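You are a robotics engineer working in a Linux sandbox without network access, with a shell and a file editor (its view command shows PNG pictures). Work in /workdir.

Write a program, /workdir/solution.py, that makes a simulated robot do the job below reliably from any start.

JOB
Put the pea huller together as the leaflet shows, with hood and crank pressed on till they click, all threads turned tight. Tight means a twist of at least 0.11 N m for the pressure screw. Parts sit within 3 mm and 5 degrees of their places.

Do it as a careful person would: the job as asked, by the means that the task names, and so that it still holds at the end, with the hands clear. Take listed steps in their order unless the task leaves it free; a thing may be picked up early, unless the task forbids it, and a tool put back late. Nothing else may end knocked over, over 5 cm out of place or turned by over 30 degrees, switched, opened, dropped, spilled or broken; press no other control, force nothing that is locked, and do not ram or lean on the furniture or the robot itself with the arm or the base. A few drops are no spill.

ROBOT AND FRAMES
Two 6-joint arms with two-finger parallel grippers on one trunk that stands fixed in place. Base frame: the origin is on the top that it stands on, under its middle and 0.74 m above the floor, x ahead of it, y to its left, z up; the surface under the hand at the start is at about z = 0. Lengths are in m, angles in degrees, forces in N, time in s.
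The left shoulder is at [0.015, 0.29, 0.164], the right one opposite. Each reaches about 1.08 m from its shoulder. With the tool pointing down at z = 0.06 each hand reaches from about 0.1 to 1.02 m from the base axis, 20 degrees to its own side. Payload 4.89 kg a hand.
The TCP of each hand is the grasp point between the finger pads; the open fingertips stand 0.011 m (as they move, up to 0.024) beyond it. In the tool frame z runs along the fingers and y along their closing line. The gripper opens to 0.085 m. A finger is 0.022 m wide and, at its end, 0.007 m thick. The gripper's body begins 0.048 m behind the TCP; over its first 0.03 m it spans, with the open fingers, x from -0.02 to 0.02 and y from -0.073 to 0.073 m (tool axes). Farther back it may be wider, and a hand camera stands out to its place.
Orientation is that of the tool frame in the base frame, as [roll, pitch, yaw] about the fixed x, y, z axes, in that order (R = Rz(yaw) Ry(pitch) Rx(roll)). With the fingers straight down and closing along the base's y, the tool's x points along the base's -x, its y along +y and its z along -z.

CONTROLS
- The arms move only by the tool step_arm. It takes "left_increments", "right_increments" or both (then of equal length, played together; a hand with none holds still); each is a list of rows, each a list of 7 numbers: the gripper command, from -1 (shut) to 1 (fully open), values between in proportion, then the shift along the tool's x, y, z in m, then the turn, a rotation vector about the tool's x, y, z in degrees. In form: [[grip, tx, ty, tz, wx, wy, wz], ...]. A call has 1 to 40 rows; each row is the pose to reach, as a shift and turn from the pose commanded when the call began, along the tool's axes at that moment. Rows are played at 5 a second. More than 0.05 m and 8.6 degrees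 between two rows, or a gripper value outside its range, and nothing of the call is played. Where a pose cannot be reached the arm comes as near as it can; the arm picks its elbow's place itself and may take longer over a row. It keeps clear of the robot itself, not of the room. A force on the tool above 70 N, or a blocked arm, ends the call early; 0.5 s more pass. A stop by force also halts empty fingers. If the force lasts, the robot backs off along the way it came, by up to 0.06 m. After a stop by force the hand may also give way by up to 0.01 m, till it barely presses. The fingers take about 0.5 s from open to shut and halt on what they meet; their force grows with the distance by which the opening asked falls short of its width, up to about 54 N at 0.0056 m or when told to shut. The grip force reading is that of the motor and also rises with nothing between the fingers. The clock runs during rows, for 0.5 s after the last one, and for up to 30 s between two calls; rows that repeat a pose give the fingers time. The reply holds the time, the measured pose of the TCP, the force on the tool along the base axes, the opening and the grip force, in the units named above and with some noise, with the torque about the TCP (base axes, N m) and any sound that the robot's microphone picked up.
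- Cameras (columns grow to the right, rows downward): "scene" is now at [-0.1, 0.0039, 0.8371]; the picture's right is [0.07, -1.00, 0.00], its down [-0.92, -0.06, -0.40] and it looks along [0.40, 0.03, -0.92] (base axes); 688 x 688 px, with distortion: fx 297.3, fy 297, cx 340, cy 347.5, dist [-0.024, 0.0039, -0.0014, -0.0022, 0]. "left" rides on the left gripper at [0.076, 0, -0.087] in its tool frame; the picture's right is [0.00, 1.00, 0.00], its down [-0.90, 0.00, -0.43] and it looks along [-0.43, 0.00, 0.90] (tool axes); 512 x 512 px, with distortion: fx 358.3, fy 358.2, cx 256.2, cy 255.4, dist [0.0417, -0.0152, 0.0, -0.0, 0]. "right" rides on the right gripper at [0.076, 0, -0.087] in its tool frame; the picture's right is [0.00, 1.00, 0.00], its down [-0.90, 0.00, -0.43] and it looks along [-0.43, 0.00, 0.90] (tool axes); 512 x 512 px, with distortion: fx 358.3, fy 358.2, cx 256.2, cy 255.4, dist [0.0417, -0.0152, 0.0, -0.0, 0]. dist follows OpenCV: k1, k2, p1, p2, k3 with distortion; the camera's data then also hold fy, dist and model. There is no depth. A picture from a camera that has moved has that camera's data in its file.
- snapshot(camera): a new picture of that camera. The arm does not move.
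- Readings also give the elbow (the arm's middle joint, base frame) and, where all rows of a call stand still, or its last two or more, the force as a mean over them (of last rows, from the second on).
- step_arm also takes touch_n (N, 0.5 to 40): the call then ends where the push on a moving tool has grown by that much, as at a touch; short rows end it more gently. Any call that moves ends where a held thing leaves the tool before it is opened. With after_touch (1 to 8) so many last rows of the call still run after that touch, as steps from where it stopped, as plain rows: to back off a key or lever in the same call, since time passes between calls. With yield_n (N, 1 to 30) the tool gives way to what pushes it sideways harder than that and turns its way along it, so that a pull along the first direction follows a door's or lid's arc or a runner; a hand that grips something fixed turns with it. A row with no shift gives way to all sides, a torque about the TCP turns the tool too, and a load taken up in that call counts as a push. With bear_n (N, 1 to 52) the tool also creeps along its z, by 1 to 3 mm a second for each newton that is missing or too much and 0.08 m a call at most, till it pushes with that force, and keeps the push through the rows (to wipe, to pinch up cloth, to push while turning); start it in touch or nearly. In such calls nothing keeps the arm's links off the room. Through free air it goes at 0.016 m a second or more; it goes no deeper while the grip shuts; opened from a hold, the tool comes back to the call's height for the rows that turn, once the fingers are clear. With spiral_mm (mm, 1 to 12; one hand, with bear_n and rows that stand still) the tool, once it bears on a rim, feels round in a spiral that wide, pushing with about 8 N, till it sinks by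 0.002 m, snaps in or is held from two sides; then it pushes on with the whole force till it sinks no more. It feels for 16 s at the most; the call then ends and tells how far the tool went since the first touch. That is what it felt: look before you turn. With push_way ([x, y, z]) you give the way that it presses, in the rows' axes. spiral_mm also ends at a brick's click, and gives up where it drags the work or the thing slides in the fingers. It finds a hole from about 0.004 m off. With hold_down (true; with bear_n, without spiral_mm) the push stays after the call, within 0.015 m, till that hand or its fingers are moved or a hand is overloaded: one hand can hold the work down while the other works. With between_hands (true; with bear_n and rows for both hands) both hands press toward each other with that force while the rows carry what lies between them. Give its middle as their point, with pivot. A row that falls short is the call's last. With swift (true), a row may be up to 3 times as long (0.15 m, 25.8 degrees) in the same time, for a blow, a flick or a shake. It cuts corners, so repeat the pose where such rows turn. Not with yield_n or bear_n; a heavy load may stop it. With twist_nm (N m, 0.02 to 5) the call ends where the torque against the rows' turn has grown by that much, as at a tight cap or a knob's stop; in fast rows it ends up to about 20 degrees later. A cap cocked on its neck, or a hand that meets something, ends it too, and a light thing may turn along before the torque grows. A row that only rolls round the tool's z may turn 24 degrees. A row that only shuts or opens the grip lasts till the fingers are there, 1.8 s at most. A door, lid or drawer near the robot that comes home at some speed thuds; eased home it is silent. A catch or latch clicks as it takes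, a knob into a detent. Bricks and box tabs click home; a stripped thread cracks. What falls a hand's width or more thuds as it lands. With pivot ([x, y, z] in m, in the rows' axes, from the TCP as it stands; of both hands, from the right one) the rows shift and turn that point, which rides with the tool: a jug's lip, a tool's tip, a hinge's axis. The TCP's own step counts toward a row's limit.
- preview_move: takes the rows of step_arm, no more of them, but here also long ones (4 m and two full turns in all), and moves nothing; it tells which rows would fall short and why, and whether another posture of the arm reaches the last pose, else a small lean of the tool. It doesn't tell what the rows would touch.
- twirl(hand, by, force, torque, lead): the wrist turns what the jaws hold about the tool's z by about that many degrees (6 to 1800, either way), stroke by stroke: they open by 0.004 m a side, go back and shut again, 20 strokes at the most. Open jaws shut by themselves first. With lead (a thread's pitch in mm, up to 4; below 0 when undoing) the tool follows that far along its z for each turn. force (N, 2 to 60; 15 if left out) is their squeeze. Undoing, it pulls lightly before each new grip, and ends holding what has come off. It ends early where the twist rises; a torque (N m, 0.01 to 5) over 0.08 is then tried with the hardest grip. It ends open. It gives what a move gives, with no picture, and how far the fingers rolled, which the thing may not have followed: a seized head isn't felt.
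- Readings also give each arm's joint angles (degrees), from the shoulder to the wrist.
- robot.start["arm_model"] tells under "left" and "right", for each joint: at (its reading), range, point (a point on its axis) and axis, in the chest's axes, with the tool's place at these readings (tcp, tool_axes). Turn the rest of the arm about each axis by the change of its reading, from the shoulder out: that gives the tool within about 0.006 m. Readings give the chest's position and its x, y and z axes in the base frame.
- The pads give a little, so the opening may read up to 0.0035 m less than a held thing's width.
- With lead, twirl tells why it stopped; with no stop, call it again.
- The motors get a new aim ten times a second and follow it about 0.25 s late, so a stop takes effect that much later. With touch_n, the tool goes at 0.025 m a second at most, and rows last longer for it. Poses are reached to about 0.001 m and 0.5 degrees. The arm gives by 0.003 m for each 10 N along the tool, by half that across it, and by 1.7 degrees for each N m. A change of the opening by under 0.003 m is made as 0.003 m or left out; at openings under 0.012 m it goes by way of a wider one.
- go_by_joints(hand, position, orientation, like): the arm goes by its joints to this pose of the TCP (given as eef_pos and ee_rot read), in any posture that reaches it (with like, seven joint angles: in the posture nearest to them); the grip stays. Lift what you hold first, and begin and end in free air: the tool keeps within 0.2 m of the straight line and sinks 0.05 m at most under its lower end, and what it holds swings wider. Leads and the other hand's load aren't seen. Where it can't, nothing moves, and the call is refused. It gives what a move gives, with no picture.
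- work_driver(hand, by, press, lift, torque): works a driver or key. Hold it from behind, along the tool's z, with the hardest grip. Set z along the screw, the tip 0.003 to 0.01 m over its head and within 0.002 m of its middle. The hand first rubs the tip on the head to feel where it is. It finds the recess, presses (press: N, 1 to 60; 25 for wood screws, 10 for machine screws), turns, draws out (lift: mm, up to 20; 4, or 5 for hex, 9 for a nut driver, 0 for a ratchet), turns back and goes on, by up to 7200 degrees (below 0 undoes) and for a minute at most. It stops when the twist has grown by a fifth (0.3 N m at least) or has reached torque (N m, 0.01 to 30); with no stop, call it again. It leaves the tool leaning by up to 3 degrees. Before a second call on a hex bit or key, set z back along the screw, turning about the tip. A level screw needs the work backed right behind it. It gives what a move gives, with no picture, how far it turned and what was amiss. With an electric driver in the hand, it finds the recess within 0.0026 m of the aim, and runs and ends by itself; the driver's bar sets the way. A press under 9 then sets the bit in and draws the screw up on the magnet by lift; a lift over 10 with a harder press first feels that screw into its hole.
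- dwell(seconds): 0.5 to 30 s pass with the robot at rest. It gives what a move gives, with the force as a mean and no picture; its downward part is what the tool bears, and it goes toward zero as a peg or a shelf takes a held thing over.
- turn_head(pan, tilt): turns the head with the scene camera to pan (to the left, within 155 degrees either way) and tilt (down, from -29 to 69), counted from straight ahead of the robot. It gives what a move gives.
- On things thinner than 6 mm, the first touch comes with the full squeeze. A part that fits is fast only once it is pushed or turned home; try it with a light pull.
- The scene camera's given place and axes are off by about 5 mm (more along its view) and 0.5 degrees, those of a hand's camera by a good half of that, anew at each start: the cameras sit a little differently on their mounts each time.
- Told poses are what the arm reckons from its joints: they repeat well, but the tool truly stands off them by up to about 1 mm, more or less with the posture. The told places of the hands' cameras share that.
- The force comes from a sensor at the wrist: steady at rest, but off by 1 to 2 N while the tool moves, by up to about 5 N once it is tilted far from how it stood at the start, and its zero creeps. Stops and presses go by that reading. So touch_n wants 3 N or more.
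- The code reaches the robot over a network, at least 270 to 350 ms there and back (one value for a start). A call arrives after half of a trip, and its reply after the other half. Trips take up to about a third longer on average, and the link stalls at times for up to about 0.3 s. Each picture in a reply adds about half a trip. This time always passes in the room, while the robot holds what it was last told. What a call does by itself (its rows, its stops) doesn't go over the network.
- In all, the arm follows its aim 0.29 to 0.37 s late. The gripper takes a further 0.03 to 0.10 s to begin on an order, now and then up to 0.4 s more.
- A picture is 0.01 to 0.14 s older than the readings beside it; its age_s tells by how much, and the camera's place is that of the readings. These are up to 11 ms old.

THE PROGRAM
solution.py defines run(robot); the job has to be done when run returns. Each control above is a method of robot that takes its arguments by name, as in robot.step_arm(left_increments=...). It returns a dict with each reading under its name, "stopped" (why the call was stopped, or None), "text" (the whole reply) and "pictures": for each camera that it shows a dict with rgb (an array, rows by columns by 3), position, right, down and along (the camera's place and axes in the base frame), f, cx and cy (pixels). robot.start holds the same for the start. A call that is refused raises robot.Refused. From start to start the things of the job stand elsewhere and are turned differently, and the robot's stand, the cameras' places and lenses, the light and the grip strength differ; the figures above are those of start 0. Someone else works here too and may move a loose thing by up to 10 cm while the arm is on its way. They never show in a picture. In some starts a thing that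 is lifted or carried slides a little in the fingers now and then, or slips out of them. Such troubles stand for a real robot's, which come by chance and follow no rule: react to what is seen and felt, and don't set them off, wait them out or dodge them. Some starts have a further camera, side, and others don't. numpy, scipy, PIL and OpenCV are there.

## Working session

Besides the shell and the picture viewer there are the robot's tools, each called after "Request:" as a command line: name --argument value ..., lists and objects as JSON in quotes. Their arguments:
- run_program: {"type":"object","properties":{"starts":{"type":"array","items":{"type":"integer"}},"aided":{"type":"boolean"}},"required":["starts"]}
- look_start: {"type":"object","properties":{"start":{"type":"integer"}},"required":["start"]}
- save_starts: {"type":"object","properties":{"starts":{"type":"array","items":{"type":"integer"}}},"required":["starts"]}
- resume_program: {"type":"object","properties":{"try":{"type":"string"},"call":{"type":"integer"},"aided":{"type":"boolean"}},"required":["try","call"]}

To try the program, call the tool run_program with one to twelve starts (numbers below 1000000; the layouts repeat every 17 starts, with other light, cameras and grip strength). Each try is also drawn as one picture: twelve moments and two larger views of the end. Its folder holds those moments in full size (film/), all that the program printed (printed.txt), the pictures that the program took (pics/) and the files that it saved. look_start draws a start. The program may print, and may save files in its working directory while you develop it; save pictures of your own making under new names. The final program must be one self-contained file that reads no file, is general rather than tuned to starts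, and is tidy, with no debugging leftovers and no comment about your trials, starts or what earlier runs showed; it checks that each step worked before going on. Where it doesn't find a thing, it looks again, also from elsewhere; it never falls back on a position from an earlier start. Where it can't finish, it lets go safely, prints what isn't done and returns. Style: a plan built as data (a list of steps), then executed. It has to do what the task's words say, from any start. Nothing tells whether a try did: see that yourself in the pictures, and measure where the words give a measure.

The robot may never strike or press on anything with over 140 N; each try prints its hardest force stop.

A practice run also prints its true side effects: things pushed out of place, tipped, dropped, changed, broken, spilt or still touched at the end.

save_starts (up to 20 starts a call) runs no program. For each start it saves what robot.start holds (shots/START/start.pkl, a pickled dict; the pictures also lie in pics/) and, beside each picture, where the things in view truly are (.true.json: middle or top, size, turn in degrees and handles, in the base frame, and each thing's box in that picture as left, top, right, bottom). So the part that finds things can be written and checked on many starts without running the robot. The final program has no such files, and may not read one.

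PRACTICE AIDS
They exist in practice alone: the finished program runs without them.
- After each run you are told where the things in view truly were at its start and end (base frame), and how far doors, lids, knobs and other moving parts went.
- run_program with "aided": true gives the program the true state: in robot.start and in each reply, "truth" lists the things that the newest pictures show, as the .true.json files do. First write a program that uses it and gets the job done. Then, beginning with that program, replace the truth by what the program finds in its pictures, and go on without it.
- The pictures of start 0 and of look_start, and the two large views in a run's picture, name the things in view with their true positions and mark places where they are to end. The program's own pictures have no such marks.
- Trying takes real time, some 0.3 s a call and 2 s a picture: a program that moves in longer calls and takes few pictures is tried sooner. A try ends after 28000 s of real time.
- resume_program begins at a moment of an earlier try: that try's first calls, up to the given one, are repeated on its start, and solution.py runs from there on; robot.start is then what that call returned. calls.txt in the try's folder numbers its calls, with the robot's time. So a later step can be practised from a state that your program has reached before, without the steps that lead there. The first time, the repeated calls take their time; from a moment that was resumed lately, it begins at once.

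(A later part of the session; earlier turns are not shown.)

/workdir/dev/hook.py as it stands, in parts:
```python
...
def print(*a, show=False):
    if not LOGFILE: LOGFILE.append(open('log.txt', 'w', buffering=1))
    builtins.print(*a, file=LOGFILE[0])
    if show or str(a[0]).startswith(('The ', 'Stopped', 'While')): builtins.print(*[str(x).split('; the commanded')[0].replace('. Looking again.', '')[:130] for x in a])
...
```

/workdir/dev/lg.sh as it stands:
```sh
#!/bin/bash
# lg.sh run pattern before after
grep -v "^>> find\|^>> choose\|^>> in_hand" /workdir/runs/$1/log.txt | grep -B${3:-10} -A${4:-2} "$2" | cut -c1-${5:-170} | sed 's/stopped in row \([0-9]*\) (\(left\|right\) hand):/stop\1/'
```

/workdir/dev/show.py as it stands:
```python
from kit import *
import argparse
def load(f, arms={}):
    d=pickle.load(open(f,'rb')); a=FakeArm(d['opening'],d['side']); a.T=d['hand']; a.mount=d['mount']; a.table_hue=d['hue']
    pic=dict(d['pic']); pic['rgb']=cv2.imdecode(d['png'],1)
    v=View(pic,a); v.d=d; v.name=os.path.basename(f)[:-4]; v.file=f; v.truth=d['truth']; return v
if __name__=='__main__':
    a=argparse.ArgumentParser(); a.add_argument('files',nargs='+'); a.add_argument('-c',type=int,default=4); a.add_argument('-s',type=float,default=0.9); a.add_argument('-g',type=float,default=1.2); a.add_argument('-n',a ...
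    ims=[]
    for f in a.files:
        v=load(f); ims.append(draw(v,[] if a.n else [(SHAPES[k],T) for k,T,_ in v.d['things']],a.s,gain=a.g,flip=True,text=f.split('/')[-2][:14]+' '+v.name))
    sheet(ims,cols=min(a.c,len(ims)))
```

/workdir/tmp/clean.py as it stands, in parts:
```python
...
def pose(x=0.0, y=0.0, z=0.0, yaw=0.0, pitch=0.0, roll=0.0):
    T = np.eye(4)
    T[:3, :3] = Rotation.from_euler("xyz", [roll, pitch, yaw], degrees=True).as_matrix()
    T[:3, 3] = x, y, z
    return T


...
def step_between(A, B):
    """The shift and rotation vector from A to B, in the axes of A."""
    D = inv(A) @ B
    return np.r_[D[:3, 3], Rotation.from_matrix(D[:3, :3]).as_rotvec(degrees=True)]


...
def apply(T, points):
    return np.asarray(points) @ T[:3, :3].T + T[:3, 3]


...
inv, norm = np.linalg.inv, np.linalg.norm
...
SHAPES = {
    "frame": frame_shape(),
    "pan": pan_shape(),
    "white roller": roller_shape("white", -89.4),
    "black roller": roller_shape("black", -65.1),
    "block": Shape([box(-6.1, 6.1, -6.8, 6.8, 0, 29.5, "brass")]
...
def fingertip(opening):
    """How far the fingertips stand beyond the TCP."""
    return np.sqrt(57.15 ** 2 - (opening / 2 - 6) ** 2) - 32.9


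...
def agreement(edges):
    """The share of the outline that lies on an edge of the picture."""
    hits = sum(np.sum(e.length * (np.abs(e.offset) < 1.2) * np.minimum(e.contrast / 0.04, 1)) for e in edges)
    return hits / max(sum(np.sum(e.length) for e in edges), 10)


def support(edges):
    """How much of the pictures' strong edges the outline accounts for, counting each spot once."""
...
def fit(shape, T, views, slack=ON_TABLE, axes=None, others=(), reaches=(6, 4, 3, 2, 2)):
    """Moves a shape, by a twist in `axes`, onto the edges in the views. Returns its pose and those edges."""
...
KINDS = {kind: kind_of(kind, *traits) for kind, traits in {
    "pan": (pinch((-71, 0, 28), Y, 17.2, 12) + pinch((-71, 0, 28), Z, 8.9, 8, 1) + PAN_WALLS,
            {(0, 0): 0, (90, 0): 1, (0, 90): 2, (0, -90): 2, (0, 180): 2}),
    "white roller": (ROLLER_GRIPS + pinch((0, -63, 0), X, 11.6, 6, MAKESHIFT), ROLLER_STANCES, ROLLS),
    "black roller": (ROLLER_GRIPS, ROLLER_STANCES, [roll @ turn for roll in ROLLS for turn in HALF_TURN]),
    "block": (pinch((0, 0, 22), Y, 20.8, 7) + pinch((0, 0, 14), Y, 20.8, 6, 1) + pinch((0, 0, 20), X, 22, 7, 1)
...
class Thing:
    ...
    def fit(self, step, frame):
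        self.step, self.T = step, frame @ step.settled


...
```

View /workdir/tmp/a.jpg

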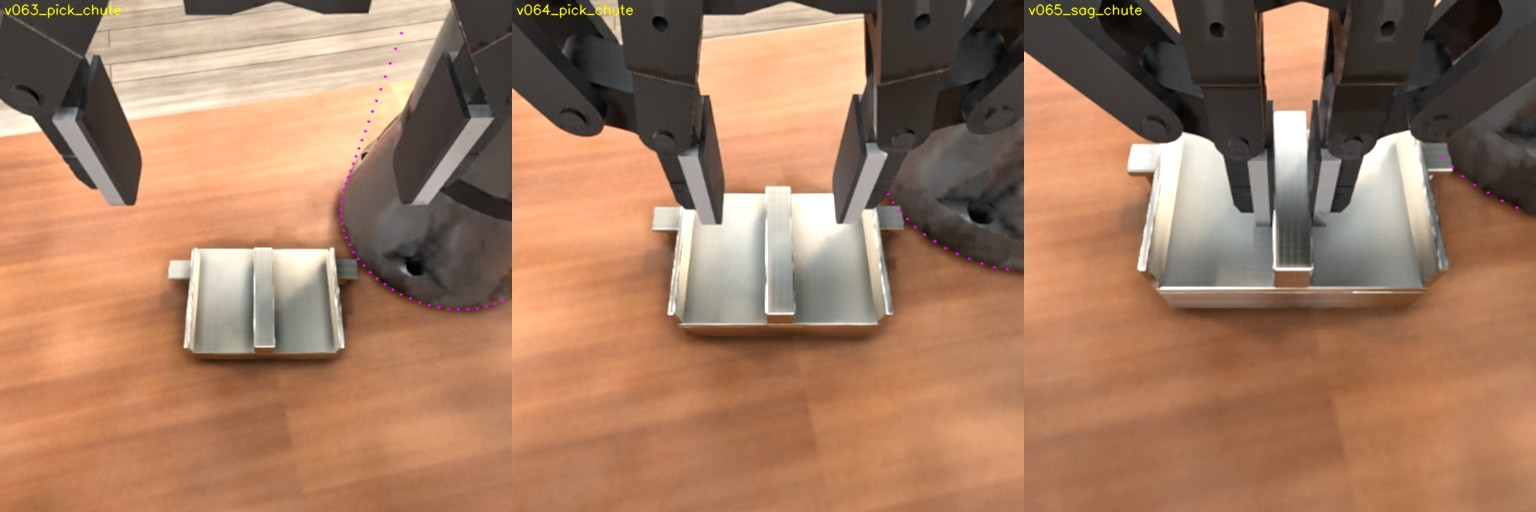

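```bash
cd /workdir && dev/lg.sh 025_start38 "The chute" 62 1 140 | grep -v "^>>\|VIEW\|SAG" | head -60; cd dev; python3 show.py ../runs/025_start38/v07[5-6]* ../runs/025_start38/v082* ../runs/025_start43/v06[56]* ../runs/025_start34/v*sag_chute* -n -c 4 -s 0.8
```

```text
[330] 613s r n2  [233.6   0.4 147.2] [-179.7   -0.4  179.9] F[-0.6  0.3 -1. ] w11.9/54
[331] 614s r n2  [233.3   0.3 147.2] [180.   -0.1 179.9] F[-0.4  0.3 -0.4] w11.9/54
[332] 616s r n10 {'touch_n': 8} [232.6   0.1 141.2] [-179.9   -0.3  179.8] F[-1.7 -0.6 -0.9] w11.9/54 stop5 TOUCH
[333] 618s r n8 {'touch_n': 8} [232.3   0.  125.9] [-179.8    0.   179.9] F[-1.2  0.2  0. ] w11.9/54 stop8 TOUCH
[334] 620s r n3 {'touch_n': 8} [232.4  -0.1 125.9] [179.9  -0.3 180. ] F[-3.6 -0.7  0.3] w11.9/54 stop3 TOUCH
[335] 622s r n4  [233.6   1.  147.8] [179.9   0.5 179.9] F[-0.3  0.6 -1.1] w11.9/54
  fit chute [258.1   1.1  94.3   0.1  -0.5  -0.1] moved [ 0. -0. -6. -0.  0.  0.] mis 6.0 agree 0.46
  SLID chute 6.2
[337] 624s r n2  [230.7   0.8 148. ] [ 179.9    0.5 -180. ] F[ 0.   0.1 -0.7] w11.9/54
[338] 625s r n2  [230.7   0.8 147.5] [ 179.9    0.5 -180. ] F[ 0.  -0.1 -0.9] w11.9/54
[339] 626s r n2  [230.8  -0.  147. ] [179.9   0.  179.9] F[-0.1  0.7 -0.6] w11.9/54
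[340] 629s r n10 {'touch_n': 8} [231.1   0.  125.5] [179.9   0.1 180. ] F[ 0.1 -0.8  2.5] w11.9/54 stop10 TOUCH
[341] 630s r n3 {'touch_n': 8} [231.1   0.  125.4] [179.9   0.1 180. ] F[1.  0.5 1.2] w11.9/53 stop3 TOUCH
[342] 632s r n4  [230.    1.  147.8] [-180.    0.  180.] F[ 0.2 -0.2 -1.5] w11.9/54
  fit chute [254.    1.   94.2   0.1   0.   -0.1] moved [ 0.  -0.  -5.9 -0.   0.   0. ] mis 5.9 agree 0.46
  SLID chute 6.1
[344] 634s r n2  [231.5   1.3 147. ] [179.9   0.  180. ] F[ 0.4 -0.2 -1.5] w11.9/54
[345] 636s r n10 {'touch_n': 8} [231.7   0.4 140.4] [-180.    0.  180.] F[ 0.3 -0.5 -1.2] w11.9/54 stop5 TOUCH
[346] 638s r n8 {'touch_n': 8} [231.6   0.8 125.9] [-179.5    0.1  179.9] F[-0.1 -4.2 -0.4] w11.9/53 stop8 TOUCH
[347] 640s r n3 {'touch_n': 8} [231.6   0.6 125.6] [-179.6    0.   179.8] F[ 0.3 -4.1 -1.1] w11.9/54 stop3 TOUCH
[348] 642s r n4  [231.5   2.8 147.5] [179.4  -0.1 179.8] F[-0.3  0.3 -1.7] w11.9/54
  fit chute [255.4   3.3  92.3   0.6   0.2  -0.2] moved [ 0.   0.  -7.5  0.  -0.   0. ] mis 7.5 agree 0.51
  SLID chute 7.7
[350] 644s r n2  [231.7  -0.1 149. ] [179.4  -0.1 179.8] F[ 0.   0.1 -0.8] w11.9/54
[351] 645s r n2  [231.7   0.1 148.5] [179.9  -0.1 179.8] F[-0.4  0.1 -0.8] w11.9/54
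[352] 646s r n2  [231.7   0.1 149.1] [179.9  -0.1 179.8] F[-0.7  0.4 -0.9] w11.9/54
[353] 650s r n10 {'touch_n': 8} [231.4  -0.4 125.6] [179.7  -0.1 179.9] F[0.3 0.5 1.9] w11.9/54 stop10 TOUCH
[354] 651s r n2 {'touch_n': 8} [231.4  -0.4 125.5] [179.8   0.  179.9] F[-0.1  0.7  2.5] w11.9/53 stop2 TOUCH
[355] 653s r n4  [232.4  -1.3 148.8] [-179.7    0.1  179.9] F[-1.5 -0.2 -1.4] w11.9/54
  fit chute [256.5  -1.6  95.   -0.3  -0.1  -0.1] moved [ 0.   0.  -6.1  0.   0.  -0. ] mis 6.1 agree 0.53
  SLID chute 6.3
[357] 655s r n2  [232.3   0.5 147.9] [-179.7    0.1  179.9] F[-0.2 -0.3 -0.9] w11.9/54
[358] 656s r n2  [232.3   0.5 148. ] [-179.7    0.1  179.9] F[-0.5 -0.1 -0.9] w11.9/53
[359] 658s r n2  [231.1   0.2 147.4] [179.8   0.  179.9] F[-0.1 -0.1 -0.5] w11.9/53
[360] 660s r n10 {'touch_n': 8} [231.4   0.4 125.5] [179.8   0.1 179.9] F[-1.1  0.6  1.4] w11.9/54 stop10 TOUCH
[361] 662s r n3 {'touch_n': 8} [231.5   0.4 125.5] [179.8   0.1 179.9] F[-1.  -0.4  1.7] w11.9/54 stop3 TOUCH
[362] 664s r n4  [232.    0.3 147.4] [-179.7   -0.4  179.9] F[-0.3  0.3 -1.2] w11.9/54
[363] 666s r n4 {'touch_n': 15} [231.8   0.1 172.6] [-179.7   -0.4  179.9] F[ 0.1 -0.3 -0.7] w11.9/54
[364] 670s r n17  [ 35.6 268.5  72.3] [-180.    -0.2 -107.6] F[-0.3  0.1  0. ] w11.9/54
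  fit chute [ 42.8 291.2  18.8   0.    0.2  72.3] moved [ 0.   0.  -5.7  0.   0.  -0. ] mis 5.7 agree 0.50
  SLID chute 5.9
[366] 672s r n2  [ 36.  268.3  77.5] [-180.    -0.2 -107.6] F[-0.3  0.4 -0.7] w11.9/53
[367] 673s r n2  [ 35.7 269.2  78. ] [-180.    -0.2 -107.6] F[ 0.1  0.  -0.4] w11.9/54
[368] 675s r n2  [ 35.7 269.1  78.1] [-179.8    0.2 -108. ] F[-0.9  0.5 -1.2] w11.9/53
[369] 678s r n10 {'touch_n': 5} [ 36.7 268.9  58. ] [-180.     0.1 -108. ] F[0.1 0.1 0.9] w11.9/53 stop10 TOUCH
[370] 679s r n3 {'touch_n': 5} [ 36.6 269.   57.8] [-179.9   -0.1 -107.9] F[-0.3  0.3  1.3] w11.9/54 stop3 TOUCH
The chute: it did not go into its place. Looking again.
```

View /workdir/tmp/a.jpg

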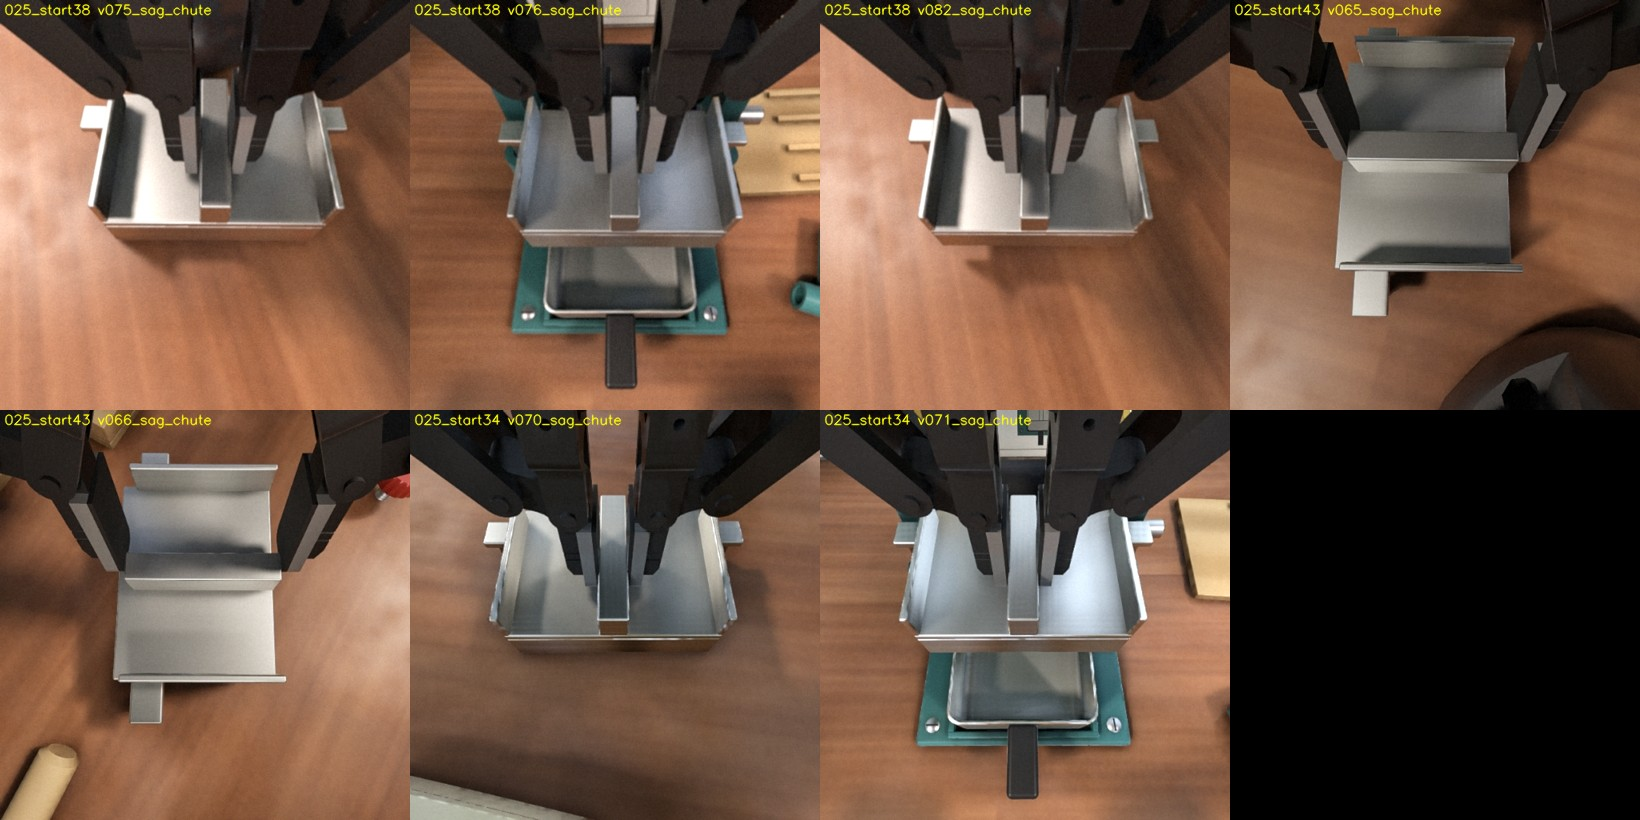

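```bash
cd /workdir/dev && head -30 kit.py && cat > inhand.py <<'E'
from show import *
import sys
rows=[]
def pairs(pat):
    for run in sorted(glob.glob(pat)):
        held=None
        fs=sorted(glob.glob(run+'/v*.pkl'))
        for i,f in enumerate(fs):
            if '_sag_' not in f: continue
            kind=[k for k in KINDS if k.replace(' ','')==f[:-4].split('_')[-1]][0]
            v=load(f)
            if '_pick_' in fs[i-1]:
                Ts=[T for k,T,s in v.d['things'] if k==kind]
                T=min(Ts,key=lambda T:norm(apply(T,SHAPES[kind].centre)-v.hand[:3,3]))
                held=inv(v.d['hand'])@T; first=v; n=0
            else:
                n+=1
                if n==1: yield run[8:],kind,held,first,v
def est(kind,held,v,slack):
    ax=v.hand@pose(z=fingertip(v.d['opening'])-7)
    T,e=fit(SHAPES[kind],v.hand@held,[v],slack,ax,reaches=(10,6,4,3,2,2))
    return inv(v.hand)@T,agreement(e),support(e)
if __name__=='__main__':
    out=[]
    for run,kind,held,a,b in pairs('../runs/02[345]*'):
        r=[run,kind,b.name[:4]]
        for slack in (0,0,6,0,0,0),(1,0,6,0,4,0):
            A,ga,sa=est(kind,held,a,slack); B,gb,sb=est(kind,held,b,slack)
            ax=pose(z=fingertip(a.d['opening'])-7)
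            r.append(np.r_[step_between(ax,B@inv(A)@ax)[[0,2,4]],ga,gb,sb/sa])
        out.append(r)
    pickle.dump(out,open('../tmp/inhand.pkl','wb'))
    np.set_printoptions(precision=2,suppress=True,linewidth=200)
    for kind in KINDS:
        R=[r for r in out if r[1]==kind]; M=np.array([r[4] for r in R]); M1=np.array([r[3] for r in R])
        print(kind,len(R),'mad',np.median(np.abs(M[:,:3]),0),'agree',np.median(M[:,3:],0),'min1',M1[:,3:].min(0))
        for r in R:
            if abs(r[3][1])>1 or np.any(np.abs(r[4][:3])>(1,1.2,2)) or r[4][4]<0.7*r[4][3]: print('    ',*r)
E
python3 inhand.py
```

```text
import sys, os, glob, pickle
W='/workdir/'
exec(''.join(open(W+f'src/{n}.py').read() for n in ('s1_geometry','s2_shapes','s3_vision')+(('s4_finding',) if os.path.exists(W+'src/s4_finding.py') else ())))
np.set_printoptions(precision=2, suppress=True, linewidth=200)
exec(open(W+'src/s5_arm.py').read())
class FakeArm(Arm):
    def __init__(s, opening=85, side='right'):
        s.opening=opening; s.side=side; s.sign, s.shoulder = 1 if side == "left" else -1, SHOULDERS[side]
def draw(v, items, scale=1.5, crop=None, gain=1.3, flip=False, text=None, others=(), centre=None):
    img=cv2.resize(np.clip(v.rgb[:,:,::-1]*gain,0,255).astype(np.uint8),None,fx=scale,fy=scale,interpolation=cv2.INTER_CUBIC)
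    allp=[]
    for k,it in enumerate(items):
        sh,T=it[:2]; col=it[2] if len(it)>2 else (255,0,255)
        idx=sh.outline(apply(inv(T),v.T[:3,3])); P=apply(T,sh.points[idx]); allp.append(v.project(P))
        P=P[v.shows(apply(T,sh.points[idx]+0.7*sh.outward[idx]),others)]
        for p in (v.project(P)+0.5)*scale-0.5: cv2.circle(img,(int(round(p[0]*8)),int(round(p[1]*8))),6,col,-1,cv2.LINE_AA,3)
    if crop:
        uv=allp[0] if centre is None else np.array([centre]); c=((uv.min(0)+uv.max(0))/2).clip(0,511)*scale
        img=cv2.getRectSubPix(img,crop,(float(int(c[0]))+0.5,float(int(c[1]))+0.5))
    if flip: img=np.ascontiguousarray(img[::-1,::-1])
    if text: cv2.putText(img,text,(4,14),0,0.45,(0,255,255),1,cv2.LINE_AA)
    return img
def sheet(ims,out=W+'tmp/a.jpg',cols=3):
    ims=list(ims)
    while len(ims)%cols: ims.append(ims[0]*0)
    cv2.imwrite(out,np.vstack([np.hstack(ims[r:r+cols]) for r in range(0,len(ims),cols)]),[1,90])Traceback (most recent call last):
  File "/workdir/dev/inhand.py", line 25, in <module>
    for run,kind,held,a,b in pairs('../runs/02[345]*'):
                             ~~~~~^^^^^^^^^^^^^^^^^^^^
  File "/workdir/dev/inhand.py", line 10, in pairs
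    kind=[k for k in KINDS if k.replace(' ','')==f[:-4].split('_')[-1]][0]
                     ^^^^^
NameError: name 'KINDS' is not defined
```

```bash
cd /workdir/dev && sed -i "s/^import sys$/import sys; KINDS=['pan','white roller','black roller','block','chute','hood','screw','crank']/" inhand.py && python3 inhand.py
```

```text
pan 28 mad [0.43 0.91 0.62] agree [0.7  0.72 1.01] min1 [0.38 0.28 0.61]
     023_start0 pan v040 [ 0.    1.11 -0.    0.68  0.73  1.01] [0.65 0.66 0.42 0.67 0.76 1.08]
     023_start12 pan v025 [ 0.   -0.53  0.    0.66  0.76  1.33] [ 3.83 -6.59  1.38  0.71  0.82  1.27]
     023_start15 pan v025 [-0.    0.25  0.    0.8   0.59  0.76] [ 1.04 -1.03  1.64  0.81  0.82  1.03]
     023_start2 pan v026 [-0.   -0.26  0.    0.41  0.61  1.19] [ 0.02 -2.23  3.23  0.65  0.67  0.97]
     023_start9 pan v084 [ 0.    2.41 -0.    0.81  0.63  0.7 ] [-0.05  0.71 -2.65  0.97  0.75  0.77]
     023_start9 pan v113 [-0.   -0.76  0.    0.65  0.28  0.61] [-1.53  1.58  0.02  0.56  0.38  0.86]
     024_start7 pan v050 [-0.    0.07  0.    0.63  0.73  1.12] [ 0.31 -1.24  1.08  0.84  0.75  0.95]
     025_start34 pan v026 [-0.   -0.09  0.    0.75  0.8   1.07] [ 0.67 -1.25 -0.73  0.85  0.75  0.93]
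     025_start35 pan v025 [ 0.   -0.03  0.    0.61  0.54  0.78] [ 0.98 -1.61 -0.25  0.56  0.63  1.11]
     025_start36 pan v026 [ 0.   -0.32  0.    0.57  0.7   1.2 ] [ 0.82 -1.32  0.98  0.6   0.67  1.19]
     025_start40 pan v025 [-0.    0.87 -0.    0.7   0.72  0.96] [-0.68  1.61 -0.34  0.76  0.68  0.84]
     025_start41 pan v026 [-0.   -0.24 -0.    0.66  0.72  1.11] [ 0.79 -1.26 -0.78  0.56  0.7   1.18]
     025_start42 pan v038 [ 0.   -1.03 -0.    0.46  0.5   1.06] [ 1.38 -2.66  1.38  0.71  0.77  1.14]
     025_start43 pan v032 [-0.   -0.13  0.    0.61  0.74  1.67] [-3.11  5.77 -1.51  0.78  0.73  1.14]
     025_start43 pan v036 [-0.    1.17 -0.    0.52  0.44  0.87] [-0.    0.31  0.61  0.66  0.68  1.15]
white roller 18 mad [0.11 0.17 0.34] agree [0.69 0.7  1.07] min1 [0.28 0.34 0.92]
     025_start34 white roller v032 [ 0.   -0.06  0.    0.68  0.74  1.09] [ 1.12 -1.25  0.71  0.72  0.79  1.13]
     025_start35 white roller v037 [-0.    0.15 -0.    0.28  0.34  1.39] [ 1.23 -0.3  -0.89  0.57  0.52  0.96]
     025_start38 white roller v040 [ 0.   -0.05  0.    0.54  0.55  1.  ] [ 1.48 -3.11  3.26  0.58  0.59  1.1 ]
     025_start39 white roller v031 [-0.   -0.33  0.    0.48  0.47  0.93] [ 0.44 -1.43  1.69  0.6   0.55  0.95]
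     025_start42 white roller v044 [-0.    0.03 -0.    0.7   0.68  1.1 ] [ 1.02 -1.34  0.81  0.78  0.77  1.11]
black roller 20 mad [0.08 0.13 0.5 ] agree [0.74 0.76 1.07] min1 [0.29 0.26 0.88]
     023_start12 black roller v037 [ 0.   -0.01  0.    0.47  0.51  1.12] [ 0.47 -1.67  1.71  0.61  0.48  0.82]
     023_start15 black roller v037 [-0.   -0.06  0.    0.68  0.76  1.21] [ 0.51 -1.89  2.    0.7   0.79  1.17]
     024_start9 black roller v073 [-0.    0.62  0.    0.29  0.26  0.88] [ 0.06 -3.41  7.86  0.42  0.32  0.76]
     025_start37 black roller v038 [-0.   -1.17  0.    0.52  0.54  1.04] [-0.92 -1.61  1.27  0.56  0.6   1.11]
     025_start43 black roller v048 [ 0.    1.45 -0.    0.8   0.79  1.03] [ 0.18  1.26 -0.08  0.79  0.81  1.09]
block 49 mad [0.22 0.51 0.45] agree [0.85 0.85 1.02] min1 [0.46 0.4  0.59]
     023_start15 block v043 [-0.    3.19 -0.    0.9   0.86  0.97] [ 0.12  3.03 -0.23  0.88  0.85  1.05]
     023_start15 block v049 [-0.    3.27 -0.    0.46  0.55  0.98] [ 0.13  3.   -0.34  0.45  0.55  0.96]
     023_start2 block v044 [0.   5.14 0.   0.91 0.86 1.13] [ 0.61  4.02 -1.46  0.93  0.87  1.06]
     024_start0 block v066 [ 0.    0.15 -0.    0.85  0.95  1.16] [ 0.85 -0.59 -4.45  0.85  0.95  1.37]
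     024_start0 block v084 [ 0.    0.09 -0.    0.73  0.72  1.06] [ 1.51 -1.88 -1.09  0.81  0.71  1.08]
     024_start3 block v074 [ 0.    0.26 -0.    0.98  0.86  0.82] [ 0.14  0.16 -2.4   0.97  0.9   0.89]
     024_start3 block v078 [ 0.    2.46 -0.    0.63  0.4   0.59] [-0.23  2.4  -5.79  0.66  0.8   1.18]
     024_start3 block v082 [-0.    2.51 -0.    0.88  0.94  1.05] [ 0.22  2.21 -0.62  0.88  0.92  1.06]
     024_start3 block v100 [-0.   -0.16  0.    0.95  0.83  0.98] [-0.83  0.91  4.11  0.94  0.95  0.88]
     024_start9 block v121 [0.   1.2  0.   0.72 0.6  0.75] [ 0.15  0.75 -1.87  0.72  0.69  0.93]
     024_start9 block v125 [-0.    1.17  0.    0.77  0.83  0.96] [-0.4   1.74  0.55  0.75  0.84  0.87]
     025_start34 block v055 [-0.    0.12 -0.    0.93  0.85  1.  ] [-0.88  1.24  3.26  0.93  0.79  0.77]
     025_start38 block v060 [ 0.   -0.1   0.    0.62  0.54  0.94] [ 2.33 -3.38  1.05  0.84  0.87  1.2 ]
chute 20 mad [0.12 0.29 0.14] agree [0.8  0.77 1.01] min1 [0.47 0.28 0.41]
     024_start9 chute v139 [-0.    0.08 -0.    0.47  0.55  1.24] [-0.7   1.58 -0.71  0.51  0.66  1.43]
     025_start38 chute v076 [0.   6.17 0.   0.67 0.48 0.66] [  1.12   4.48 -11.27   0.83   0.61   0.65]
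     025_start40 chute v066 [ 0.   -0.7   0.    0.54  0.28  0.41] [ 0.34 -1.35 -5.87  0.7   0.31  0.37]
     025_start43 chute v066 [-0.    5.52  0.    0.79  0.43  0.46] [-0.12  3.36 -6.9   0.8   0.49  0.61]
hood 22 mad [0.03 0.1  0.07] agree [0.76 0.7  0.9 ] min1 [0.42 0.39 0.85]
     024_start3 hood v139 [ 0.    0.18 -0.    0.43  0.41  1.  ] [-0.55 -0.59 -3.16  0.54  0.48  0.74]
     024_start3 hood v207 [-0.    0.04  0.    0.62  0.59  0.95] [ 1.3  -0.42 -0.83  0.77  0.54  0.66]
     024_start3 hood v222 [0.   0.02 0.   0.42 0.42 0.93] [ 0.61  1.79 -3.16  0.54  0.5   0.67]
     024_start9 hood v153 [ 0.   -1.03  0.    0.51  0.55  0.96] [ 0.01 -0.02 -0.02  0.59  0.63  0.93]
     025_start43 hood v082 [-0.    0.51  0.    0.62  0.68  1.11] [ 0.09 -2.04  0.26  0.62  0.66  0.91]
screw 27 mad [0.25 0.31 0.44] agree [0.93 0.91 1.04] min1 [0.46 0.5  0.79]
     025_start37 screw v108 [-0.    1.97  0.    0.97  0.95  0.97] [-0.06  2.06  0.44  0.98  0.93  0.98]
     025_start42 screw v080 [-0.   -0.03  0.    0.46  0.5   1.03] [-1.63  2.05 -1.11  0.52  0.51  0.82]
crank 14 mad [0.07 0.24 0.28] agree [0.83 0.73 0.88] min1 [0.58 0.53 0.71]
     023_start16 crank v087 [ 0.    0.29 -0.    0.71  0.59  0.85] [ 0.34 -1.08 -2.36  0.82  0.65  0.82]
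```

```bash
cd /workdir && dev/lg.sh 025_start37 "The black roller: it did" 64 0 130 | grep -v "^>>\|VIEW\|SAG" | head -34; echo; dev/lg.sh 025_start34 "The block" 16 0 170;  echo; dev/lg.sh 025_start35 "The white" 4 0 190; dev/lg.sh 025_start43 "The chute" 4 0 190; dev/lg.sh 025_start42 "The pan" 4 0 190
```

```text
[153] 308s r n14 {'touch_n': 8} [290.3  -0.4 154.9] [-179.8    0.7  -90.1] F[ 0.2 -0.8 -0.7] w29.7/60 stopped in row 6 (right hand
[154] 309s r n11 {'touch_n': 8} [290.3  -0.2 155.3] [-179.8    0.2  -90.1] F[-0.4 -1.  -0.8] w29.7/60 stopped in row 3 (right hand
[155] 310s r n2  [290.3  -0.4 164. ] [179.6  -0.3 -90.1] F[ 0.2 -0.4 -1.9] w29.7/60
  fit black roller [290.2  -0.1 148.9 179.7   0.4  -0. ] moved [-0.   0.  -1.3  0.  -0.   0. ] mis 1.3 agree 0.55
[157] 312s r n2  [291.4  -0.5 164.4] [179.6  -0.2 -90.1] F[ 0.  -0.5 -2. ] w29.7/59
[158] 314s r n2  [291.2   0.5 163.4] [-179.9    0.2  -90.1] F[-0.1 -1.  -2.2] w29.7/60
[159] 315s r n2  [292.2  -0.5 164.2] [-179.9    0.2  -90.1] F[-0.6 -0.6 -1.7] w29.7/60
[160] 317s r n14 {'touch_n': 8} [291.2   0.2 156. ] [-179.9    0.2  -90. ] F[-1.1 -1.1 -0.4] w29.7/60 stopped in row 6 (right hand
[161] 319s r n11 {'touch_n': 8} [291.4   0.  155.4] [-179.9    0.5  -89.8] F[-0.8 -0.7  0.1] w30.0/60 stopped in row 3 (right hand
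[162] 320s r n2  [291.8  -0.2 164. ] [179.7  -0.6 -90.3] F[ 0.  -0.6 -1.9] w30.0/59
  fit black roller [291.7   0.  149.3 179.4   0.3  -0.2] moved [-0.   0.  -1.8  0.  -0.   0. ] mis 1.8 agree 0.49
[164] 322s r n2  [290.   -0.2 163.9] [179.7   0.  -90.3] F[ 0.4 -0.7 -1.7] w30.0/59
[165] 323s r n2  [290.1  -0.2 163.9] [179.7   0.  -90.3] F[ 0.1 -0.9 -1.9] w30.0/59
[166] 325s r n2  [288.8  -0.1 164.3] [-179.8   -0.1  -89.8] F[ 0.4 -0.2 -1.6] w30.0/60
[167] 327s r n14 {'touch_n': 8} [289.8   0.3 154.9] [-179.5    0.2  -90.4] F[ 2.1 -1.  -1.6] w29.7/59 stopped in row 6 (right hand
[168] 328s r n11 {'touch_n': 8} [289.9  -0.3 154.2] [-179.7    0.5  -90.4] F[ 2.9 -2.7 -0.2] w29.7/60 stopped in row 3 (right hand
[169] 330s r n11 {'touch_n': 8} [290.2  -0.  154.4] [-179.8    0.3  -90.1] F[ 4.1 -2.2 -0.5] w29.7/60 stopped in row 3 (right hand
[170] 331s r n3  [287.4  -0.5 164.4] [179.6  -0.4 -89.7] F[ 0.4 -0.6 -1.8] w29.7/60
  fit black roller [287.3  -0.2 149.8 179.6   0.4   0.4] moved [-0.   0.  -1.9  0.  -0.   0. ] mis 1.8 agree 0.50
[172] 333s r n2  [290.5   1.4 163.9] [-179.8    0.1  -90.2] F[-0.2 -1.1 -1.8] w29.7/60
[173] 335s r n14 {'touch_n': 8} [290.5   1.3 154.5] [-179.8    0.1  -90.2] F[-0.5 -0.7 -0.1] w29.7/59 stopped in row 6 (right hand
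[174] 337s r n11 {'touch_n': 8} [290.6   1.2 154.2] [-179.8    0.4  -90. ] F[-0.1 -0.6 -1.4] w29.7/60 stopped in row 3 (right hand
[175] 338s r n3  [290.6   1.2 164.1] [179.6  -0.1 -90. ] F[-0.1 -0.2 -2. ] w29.7/60
  fit black roller [290.5   1.5 149.6 179.8   0.4   0. ] moved [-0.   0.  -1.9  0.  -0.  -0. ] mis 1.9 agree 0.56
[177] 340s r n2  [290.6  -0.8 164.4] [179.7  -0.1 -90. ] F[-0.4 -0.1 -1.9] w29.7/59
[178] 342s r n14 {'touch_n': 8} [290.7  -0.7 154.6] [-179.9   -0.2  -90. ] F[-0.1 -0.3 -1.2] w29.7/60 stopped in row 6 (right hand
[179] 344s r n11 {'touch_n': 8} [290.7  -0.9 153.8] [-179.8    0.3  -89.8] F[ 0.  -0.4 -1.3] w29.7/60 stopped in row 3 (right hand
[180] 345s r n11 {'touch_n': 8} [290.5  -1.  153.8] [-179.8    0.3  -90.1] F[ 0.  -0.5 -1.7] w29.7/59 stopped in row 3 (right hand
[181] 347s r n3  [290.2  -1.9 164.4] [179.6  -0.2 -90.1] F[ 0.1 -0.2 -2.1] w29.7/60
  fit black roller [290.1  -1.6 150.  179.8   0.4   0. ] moved [-0.   0.  -2.1  0.  -0.   0. ] mis 2.0 agree 0.51
[183] 349s r n2  [290.4   0.2 164.9] [179.6  -0.2 -90.1] F[ 0.2 -0.7 -2.4] w29.7/60
[184] 350s r n2  [290.4   0.1 164.9] [179.6  -0.2 -90.1] F[ 0.1 -0.8 -2.3] w29.7/59
[185] 352s r n2  [290.3   0.1 164.2] [-179.9   -0.2  -90.1] F[-0.1 -0.7 -1.3] w29.7/59
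[186] 354s r n14 {'touch_n': 8} [290.5   0.1 154. ] [-179.8    0.1  -89.9] F[ 0.3 -0.7 -0.8] w29.7/59 stopped in row 6 (right hand

[157] 304s l n5  [-270.5  780.1  380.3] [-179.9   -0.2  -39.8] F[0.7 0.3 0.1] w85.1/0
[158] preview every row is in reach
[159] preview every row is in reach
  CHOICE right w 20.8 cost 0.0 spread 18 tilts [0. 0.] to [289.6 -57.4 116.   -0.    0.    0. ]
>> pick_block real 833 cpu 121
[160] 310s r n20  [ 380.6 -705.9  269.1] [-179.9   -0.2  163.7] F[ 0.2  0.2 -0.1] w85.1/0
[161] 314s r n15  [ 427.2 -283.7  149.4] [ 179.9    0.  -111.7] F[0.4 0.5 0.1] w85.1/0
  VIEW v041_pick_block
  fit block [ 428.  -282.1    0.     0.     0.    69.6] moved [ 1.2  0.3 -0.   0.  -0.   1.2] mis 1.5 agree 0.93
  BEST block [ 428.  -282.1    0.     0.     0.    69.6] a0.93 e57 c0.89 s0.15 d-0.20 | next [ 428.1 -282.    29.5 -180.    -0.    68.9] a0.90 e57 c0.90 s0.15 d0.00
[163] 317s r n3  [ 428.2 -282.5   84.1] [-180.     0.1 -110.6] F[ 0.   0.2 -0.4] w49.2/0
  VIEW v042_pick_block
  fit block [ 427.3 -281.9   -0.    -0.    -0.    69.1] moved [-0.   0.7 -0.  -0.  -0.  -0.4] mis 0.8 agree 0.92
[165] 319s r n2  [ 427.2 -282.5   76.7] [-180.     0.1 -110.6] F[0.5 0.5 0.6] w39.3/0
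[166] 322s r n8 {'touch_n': 8} [ 427.3 -281.9   39.2] [-180.     0.1 -110.6] F[ 0.5  0.5 -0.2] w39.3/0
[167] 324s r n3  [ 427.3 -281.9   39.2] [-180.     0.1 -110.6] F[ 0.4  0.4 -0.3] w0.0/43
The block: the fingers closed to 0 mm instead of 21 mm. Looking again.

[104] 202s l n10  [ 285.9 -308.6  149.4] [-179.8    0.2   89.8] F[-0.1  0.   1.2] w85.1/0
  VIEW v028_pick_whiteroller
  fit white roller [ 287.5 -308.6   23.1    0.     0.   179.7] moved [-1.8  0.3  0.   0.   0.  -0. ] mis 1.9 agree 0.72
  BEST white roller [ 287.5 -308.7   23.1    0.    -0.    -0.3] a0.77 e127 c0.86 s0.28 d0.00 | next [ 287.5 -308.6   23.1    0.     0.   179.7] a0.72 e117 c0.70 s0.23 d-0.20
The white roller: it may lie another way round. Looking again.
[308] 642s l n18  [ 115.9 -142.2  162. ] [-180.     0.1 -150.2] F[ 0.1  0.  -0.8] w85.1/0
  VIEW v067_pick_chute
  fit chute [ 136.4 -129.6    4.2    0.1    0.1   30. ] moved [-1.   0.6 -0.  -0.   0.   0.1] mis 1.2 agree 0.64
  BEST chute [ 137.8 -130.    -0.    -0.    -0.    30.1] a0.92 e262 c0.72 s0.23 d0.00 | next [ 136.4 -129.6    4.2    0.1    0.1   30. ] a0.64 e180 c0.63 s0.21 d-0.20
The chute: it may lie another way round. Looking again.
>> pick_pan real 668 cpu 113
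[76] 158s l n19  [372.9 181.1 150. ] [-179.9   -0.1  163.2] F[0.  0.7 0.2] w85.1/0
  VIEW v023_pick_pan
  fit pan [304.8 200.7  -0.    0.   -0.  163.3] moved [ 0.3  0.7 -0.   0.  -0.   0.3] mis 0.9 agree 0.53
The pan: it does not lie where it was seen. Looking again.
--
>> pick_pan real 745 cpu 128
[101] 218s l n8  [373.4 180.7 150.4] [-180.    -0.2  163.3] F[ 0.5 -0.2  1. ] w85.1/0
  VIEW v029_pick_pan
  fit pan [305.2 200.8   0.   -0.   -0.  163.4] moved [-0.1  0.3 -0.   0.  -0.  -0.1] mis 0.4 agree 0.52
The pan: it does not lie where it was seen. Looking again.
```

```bash
cd /workdir/dev && ls ../runs/025_start37 | grep -i black | head -5; python3 show.py ../runs/025_start37/v03[5678]* ../runs/025_start42/v023* ../runs/025_start42/v029* ../runs/025_start42/v03[56]* -c 4 -s 0.9; cd ..; dev/lg.sh 025_start37 "VIEW v035" 1 12 170
```

```text
v035_pick_blackroller.pkl
v036_pick_blackroller.pkl
v037_sag_blackroller.pkl
v038_sag_blackroller.pkl
v039_sag_blackroller.pkl
[139] 286s r n9  [ 352.9 -233.9  149.4] [-180.    -0.3  -96.2] F[ 0.4 -0.5  0.7] w85.1/0
  VIEW v035_pick_blackroller
  fit black roller [ 353.4 -235.1   23.1 -180.    -0.    -5.9] moved [ 0.4  1.4  0.   0.  -0.  -0.1] mis 1.4 agree 0.80
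  BEST black roller [ 353.4 -235.1   23.1 -180.    -0.    -5.9] a0.80 e124 c0.88 s0.29 d-0.20 | next [ 353.4 -235.    15.1    0.     0.   174.4] a0.75 e101 c0.86 s0.27 d0
[141] 288s r n3  [ 353.2 -234.6   84.1] [-180.     0.1  -95.7] F[ 0.  -0.1  0.4] w58.1/0
  VIEW v036_pick_blackroller
  fit black roller [ 353.3 -235.2   23.1 -180.    -0.    -6. ] moved [-0.1  0.1  0.   0.  -0.   0.1] mis 0.2 agree 0.79
[143] 291s r n2  [ 353.1 -235.    76.8] [-180.     0.1  -96.2] F[-0.3 -0.8  0.6] w47.9/0
[144] 293s r n8 {'touch_n': 8} [ 353.7 -235.5   39.3] [-180.     0.1  -96.2] F[0.3 0.1 0.7] w47.9/0
[145] 295s r n3  [ 353.8 -235.6   39.5] [-179.9    0.1  -96.2] F[ 0.3 -0.4  0.4] w30.0/60
>> sag_blackroller real 810 cpu 118
  VIEW v037_sag_blackroller
  fit black roller [ 353.8 -235.2   22.9 -179.9   -0.    -6.1] moved [-0.  -0.   0.2  0.  -0.  -0. ] mis 0.2 agree 0.66
  SAG black roller 0.15
```

View /workdir/tmp/a.jpg

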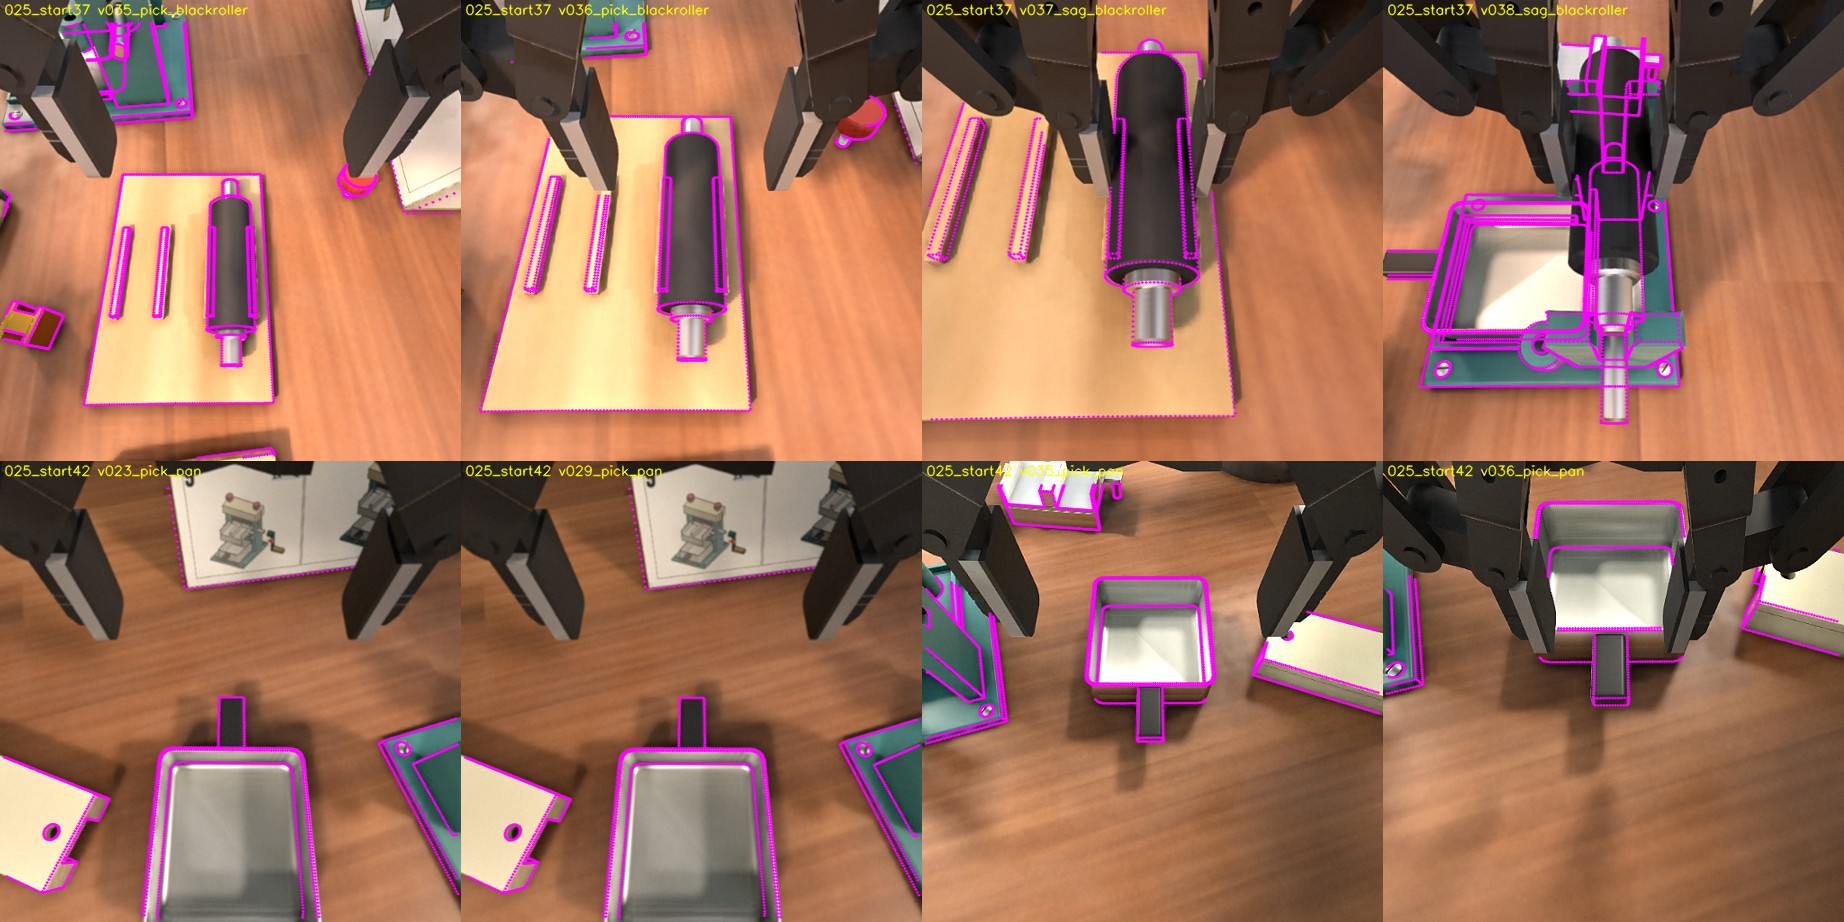

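```bash
cd /workdir && for f in runs/02[2-5]*/log.txt; do grep -B1 "does not lie where" $f | grep "  fit" | sed "s/\[.*\] moved.*mis/mis/; s|^|${f:5:11}|"; done | awk '{print}' | cut -c1-70 | paste - - ; echo; cat runs/02[345]*/log.txt | grep -A1 "VIEW.*pick" | grep "  fit" | awk '{k=$2; a=$NF; n[k]++; if(a<0.62) low[k]=low[k]" "a} END{for(k in n) print k,n[k],low[k]}'
```

```text
023_start0/  fit pan mis 1.3 agree 0.28	023_start0/  fit pan mis 8.1 agree 0.76
023_start0/  fit pan mis 4.1 agree 0.57	023_start9/  fit pan mis 4.2 agree 0.49
023_start9/  fit pan mis 0.8 agree 0.25	023_start9/  fit pan mis 1.5 agree 0.61
024_start0/  fit block mis 2.8 agree 0.14	024_start11  fit pan mis 1.0 agree 0.54
024_start9/  fit pan mis 0.3 agree 0.54	025_start37  fit screw mis 1.3 agree 0.29
025_start39  fit block mis 2.1 agree 0.26	025_start40  fit block mis 1.6 agree 0.12
025_start42  fit pan mis 0.9 agree 0.53	025_start42  fit pan mis 0.4 agree 0.52

pan 91  0.28 0.57 0.59 0.59 0.25 0.61 0.55 0.59 0.54 0.54 0.53 0.52
chute 48 
block 126  0.14 0.26 0.12
white 47 
crank 28 
hood 64 
screw 62  0.29
black 50 
```

```bash
cd /workdir && cat runs/025_start43/printed.txt | tail -5; ls runs/025_start43 | grep -v pkl; tail -42 runs/025_start43/log.txt | grep -v "^>>\|preview" | cut -c1-170; cd dev; python3 show.py $(ls ../runs/025_start43/v* | tail -4) -c 4 -n
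```

```text
The pan: it slipped out of the fingers
  SLID black roller 1.4
  SLID chute 5.5
The chute: it may lie another way round
calls.txt
film
film.png
log.txt
pics
printed.txt
solution.py
[509] 1202s r n6 {'touch_n': 8} [301.7  23.  118.1] [-180.   15.  -90.] F[-0.1 -0.2  0.1] w0.0/33
[510] 1207s r n21 {'touch_n': 20} [259.9  23.3  48.7] [-180.   15.  -90.] F[ 0.4  0.1 -0.2] w0.0/34
[511] 1209s r n5  [264.2  11.9  91.4] [179.9  15.  -90. ] F[ 0.  -0.1 -0.5] w0.0/33
[513] 1213s r n7  [240.2  14.1 170.9] [-180.    15.1  -90. ] F[0.  0.  0.1] w85.1/0
  VIEW v105_in_place_crank
[516] 1218s r n17  [305.4  44.7 221. ] [-179.9   15.1    0.2] F[ 0.3 -0.3  0.2] w85.1/0
  VIEW v106_in_place_crank
  fit crank [ 241.1   78.8   79.9 -165.3   89.9 -165.1] moved [ 0.1 -0.6  0.7 -0.1  0.1 -0. ] mis 0.7 agree 0.84
[519] 1223s r n16  [190.4  37.4 278.5] [180.   15.3 -90. ] F[ 0.4  0.1 -0.5] w85.1/0
  VIEW v107_review
[522] 1229s r n20  [128.6 188.6 277.9] [179.9  12.7 141.6] F[0.1 0.5 0.5] w85.1/0
[523] 1230s r n2  [124.7 196.  277.4] [179.8  15.2 134.8] F[0.  0.5 0.9] w85.1/0
  VIEW v108_review
  fit pan [174.4 149.1   7.1  -2.5   0.3   0.5] moved [ 1.8 -1.2 -0.9 -2.5  0.3  0.4] mis 3.2 agree 0.72
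  fit chute [207.3 151.1  68.7   0.5  -3.7   0. ] moved [ 1.   0.7  1.   0.5 -0.5 -0.1] mis 1.6 agree 0.88
  fit hood [240.5 150.9 127.9   0.3   0.1   0.3] moved [ 0.1  0.5 -0.1  0.3  0.1  0.2] mis 0.6 agree 0.79
  fit screw [240.1  93.  146.8  -1.1   1.    0.1] moved [-0.3 -0.4 -0.2 -1.1  1.   0. ] mis 0.5 agree 0.90
  fit screw [240.  207.7 146.9   0.2   0.6   0.1] moved [-0.3  0.3 -0.1  0.2  0.6  0. ] mis 0.4 agree 0.83
  fit crank [ 241.5   79.1   79.9 -175.5   89.6 -175.1] moved [ 0.1 -0.3  1.1 -0.3  0.4 -0. ] mis 1.2 agree 0.87
[525] 1233s r n3  [124.6 196.1 277.5] [179.8  15.2 134.9] F[0.1 0.9 1.2] w85.1/0
[526] 1235s r n4  [118.7 201.6 307.3] [179.8  15.2 134.9] F[0.  0.3 0.2] w85.1/0
[527] 1236s r n1  [118.8 201.6 307.7] [179.8  15.2 134.9] F[0.1 0.5 0.3] w85.1/0
[528] 1241s r n20  [ 379.9 -372.4  347.6] [-179.8    3.   101.8] F[0.1 0.2 0.4] w85.1/0
[529] 1246s r n20  [  82.9 -935.6  370.6] [179.6   1.6  59.5] F[0.4 0.  0.2] w85.1/0
[530] 1249s r n11  [-269.9 -779.5  382.2] [-179.9   -0.1   40.3] F[ 0.4 -0.3  0. ] w85.1/0
mount right [-0.4  0.1  2.1  0.2 -0.1  0.4] [240.3 150.4  -0.    0.    0.    0.1]
mount left [-1.  -1.8  5.9  0.1  0.1 -0.3] [240.1 149.9  -0.   -0.    0.    0.1]
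real 1742 cpu 173
```

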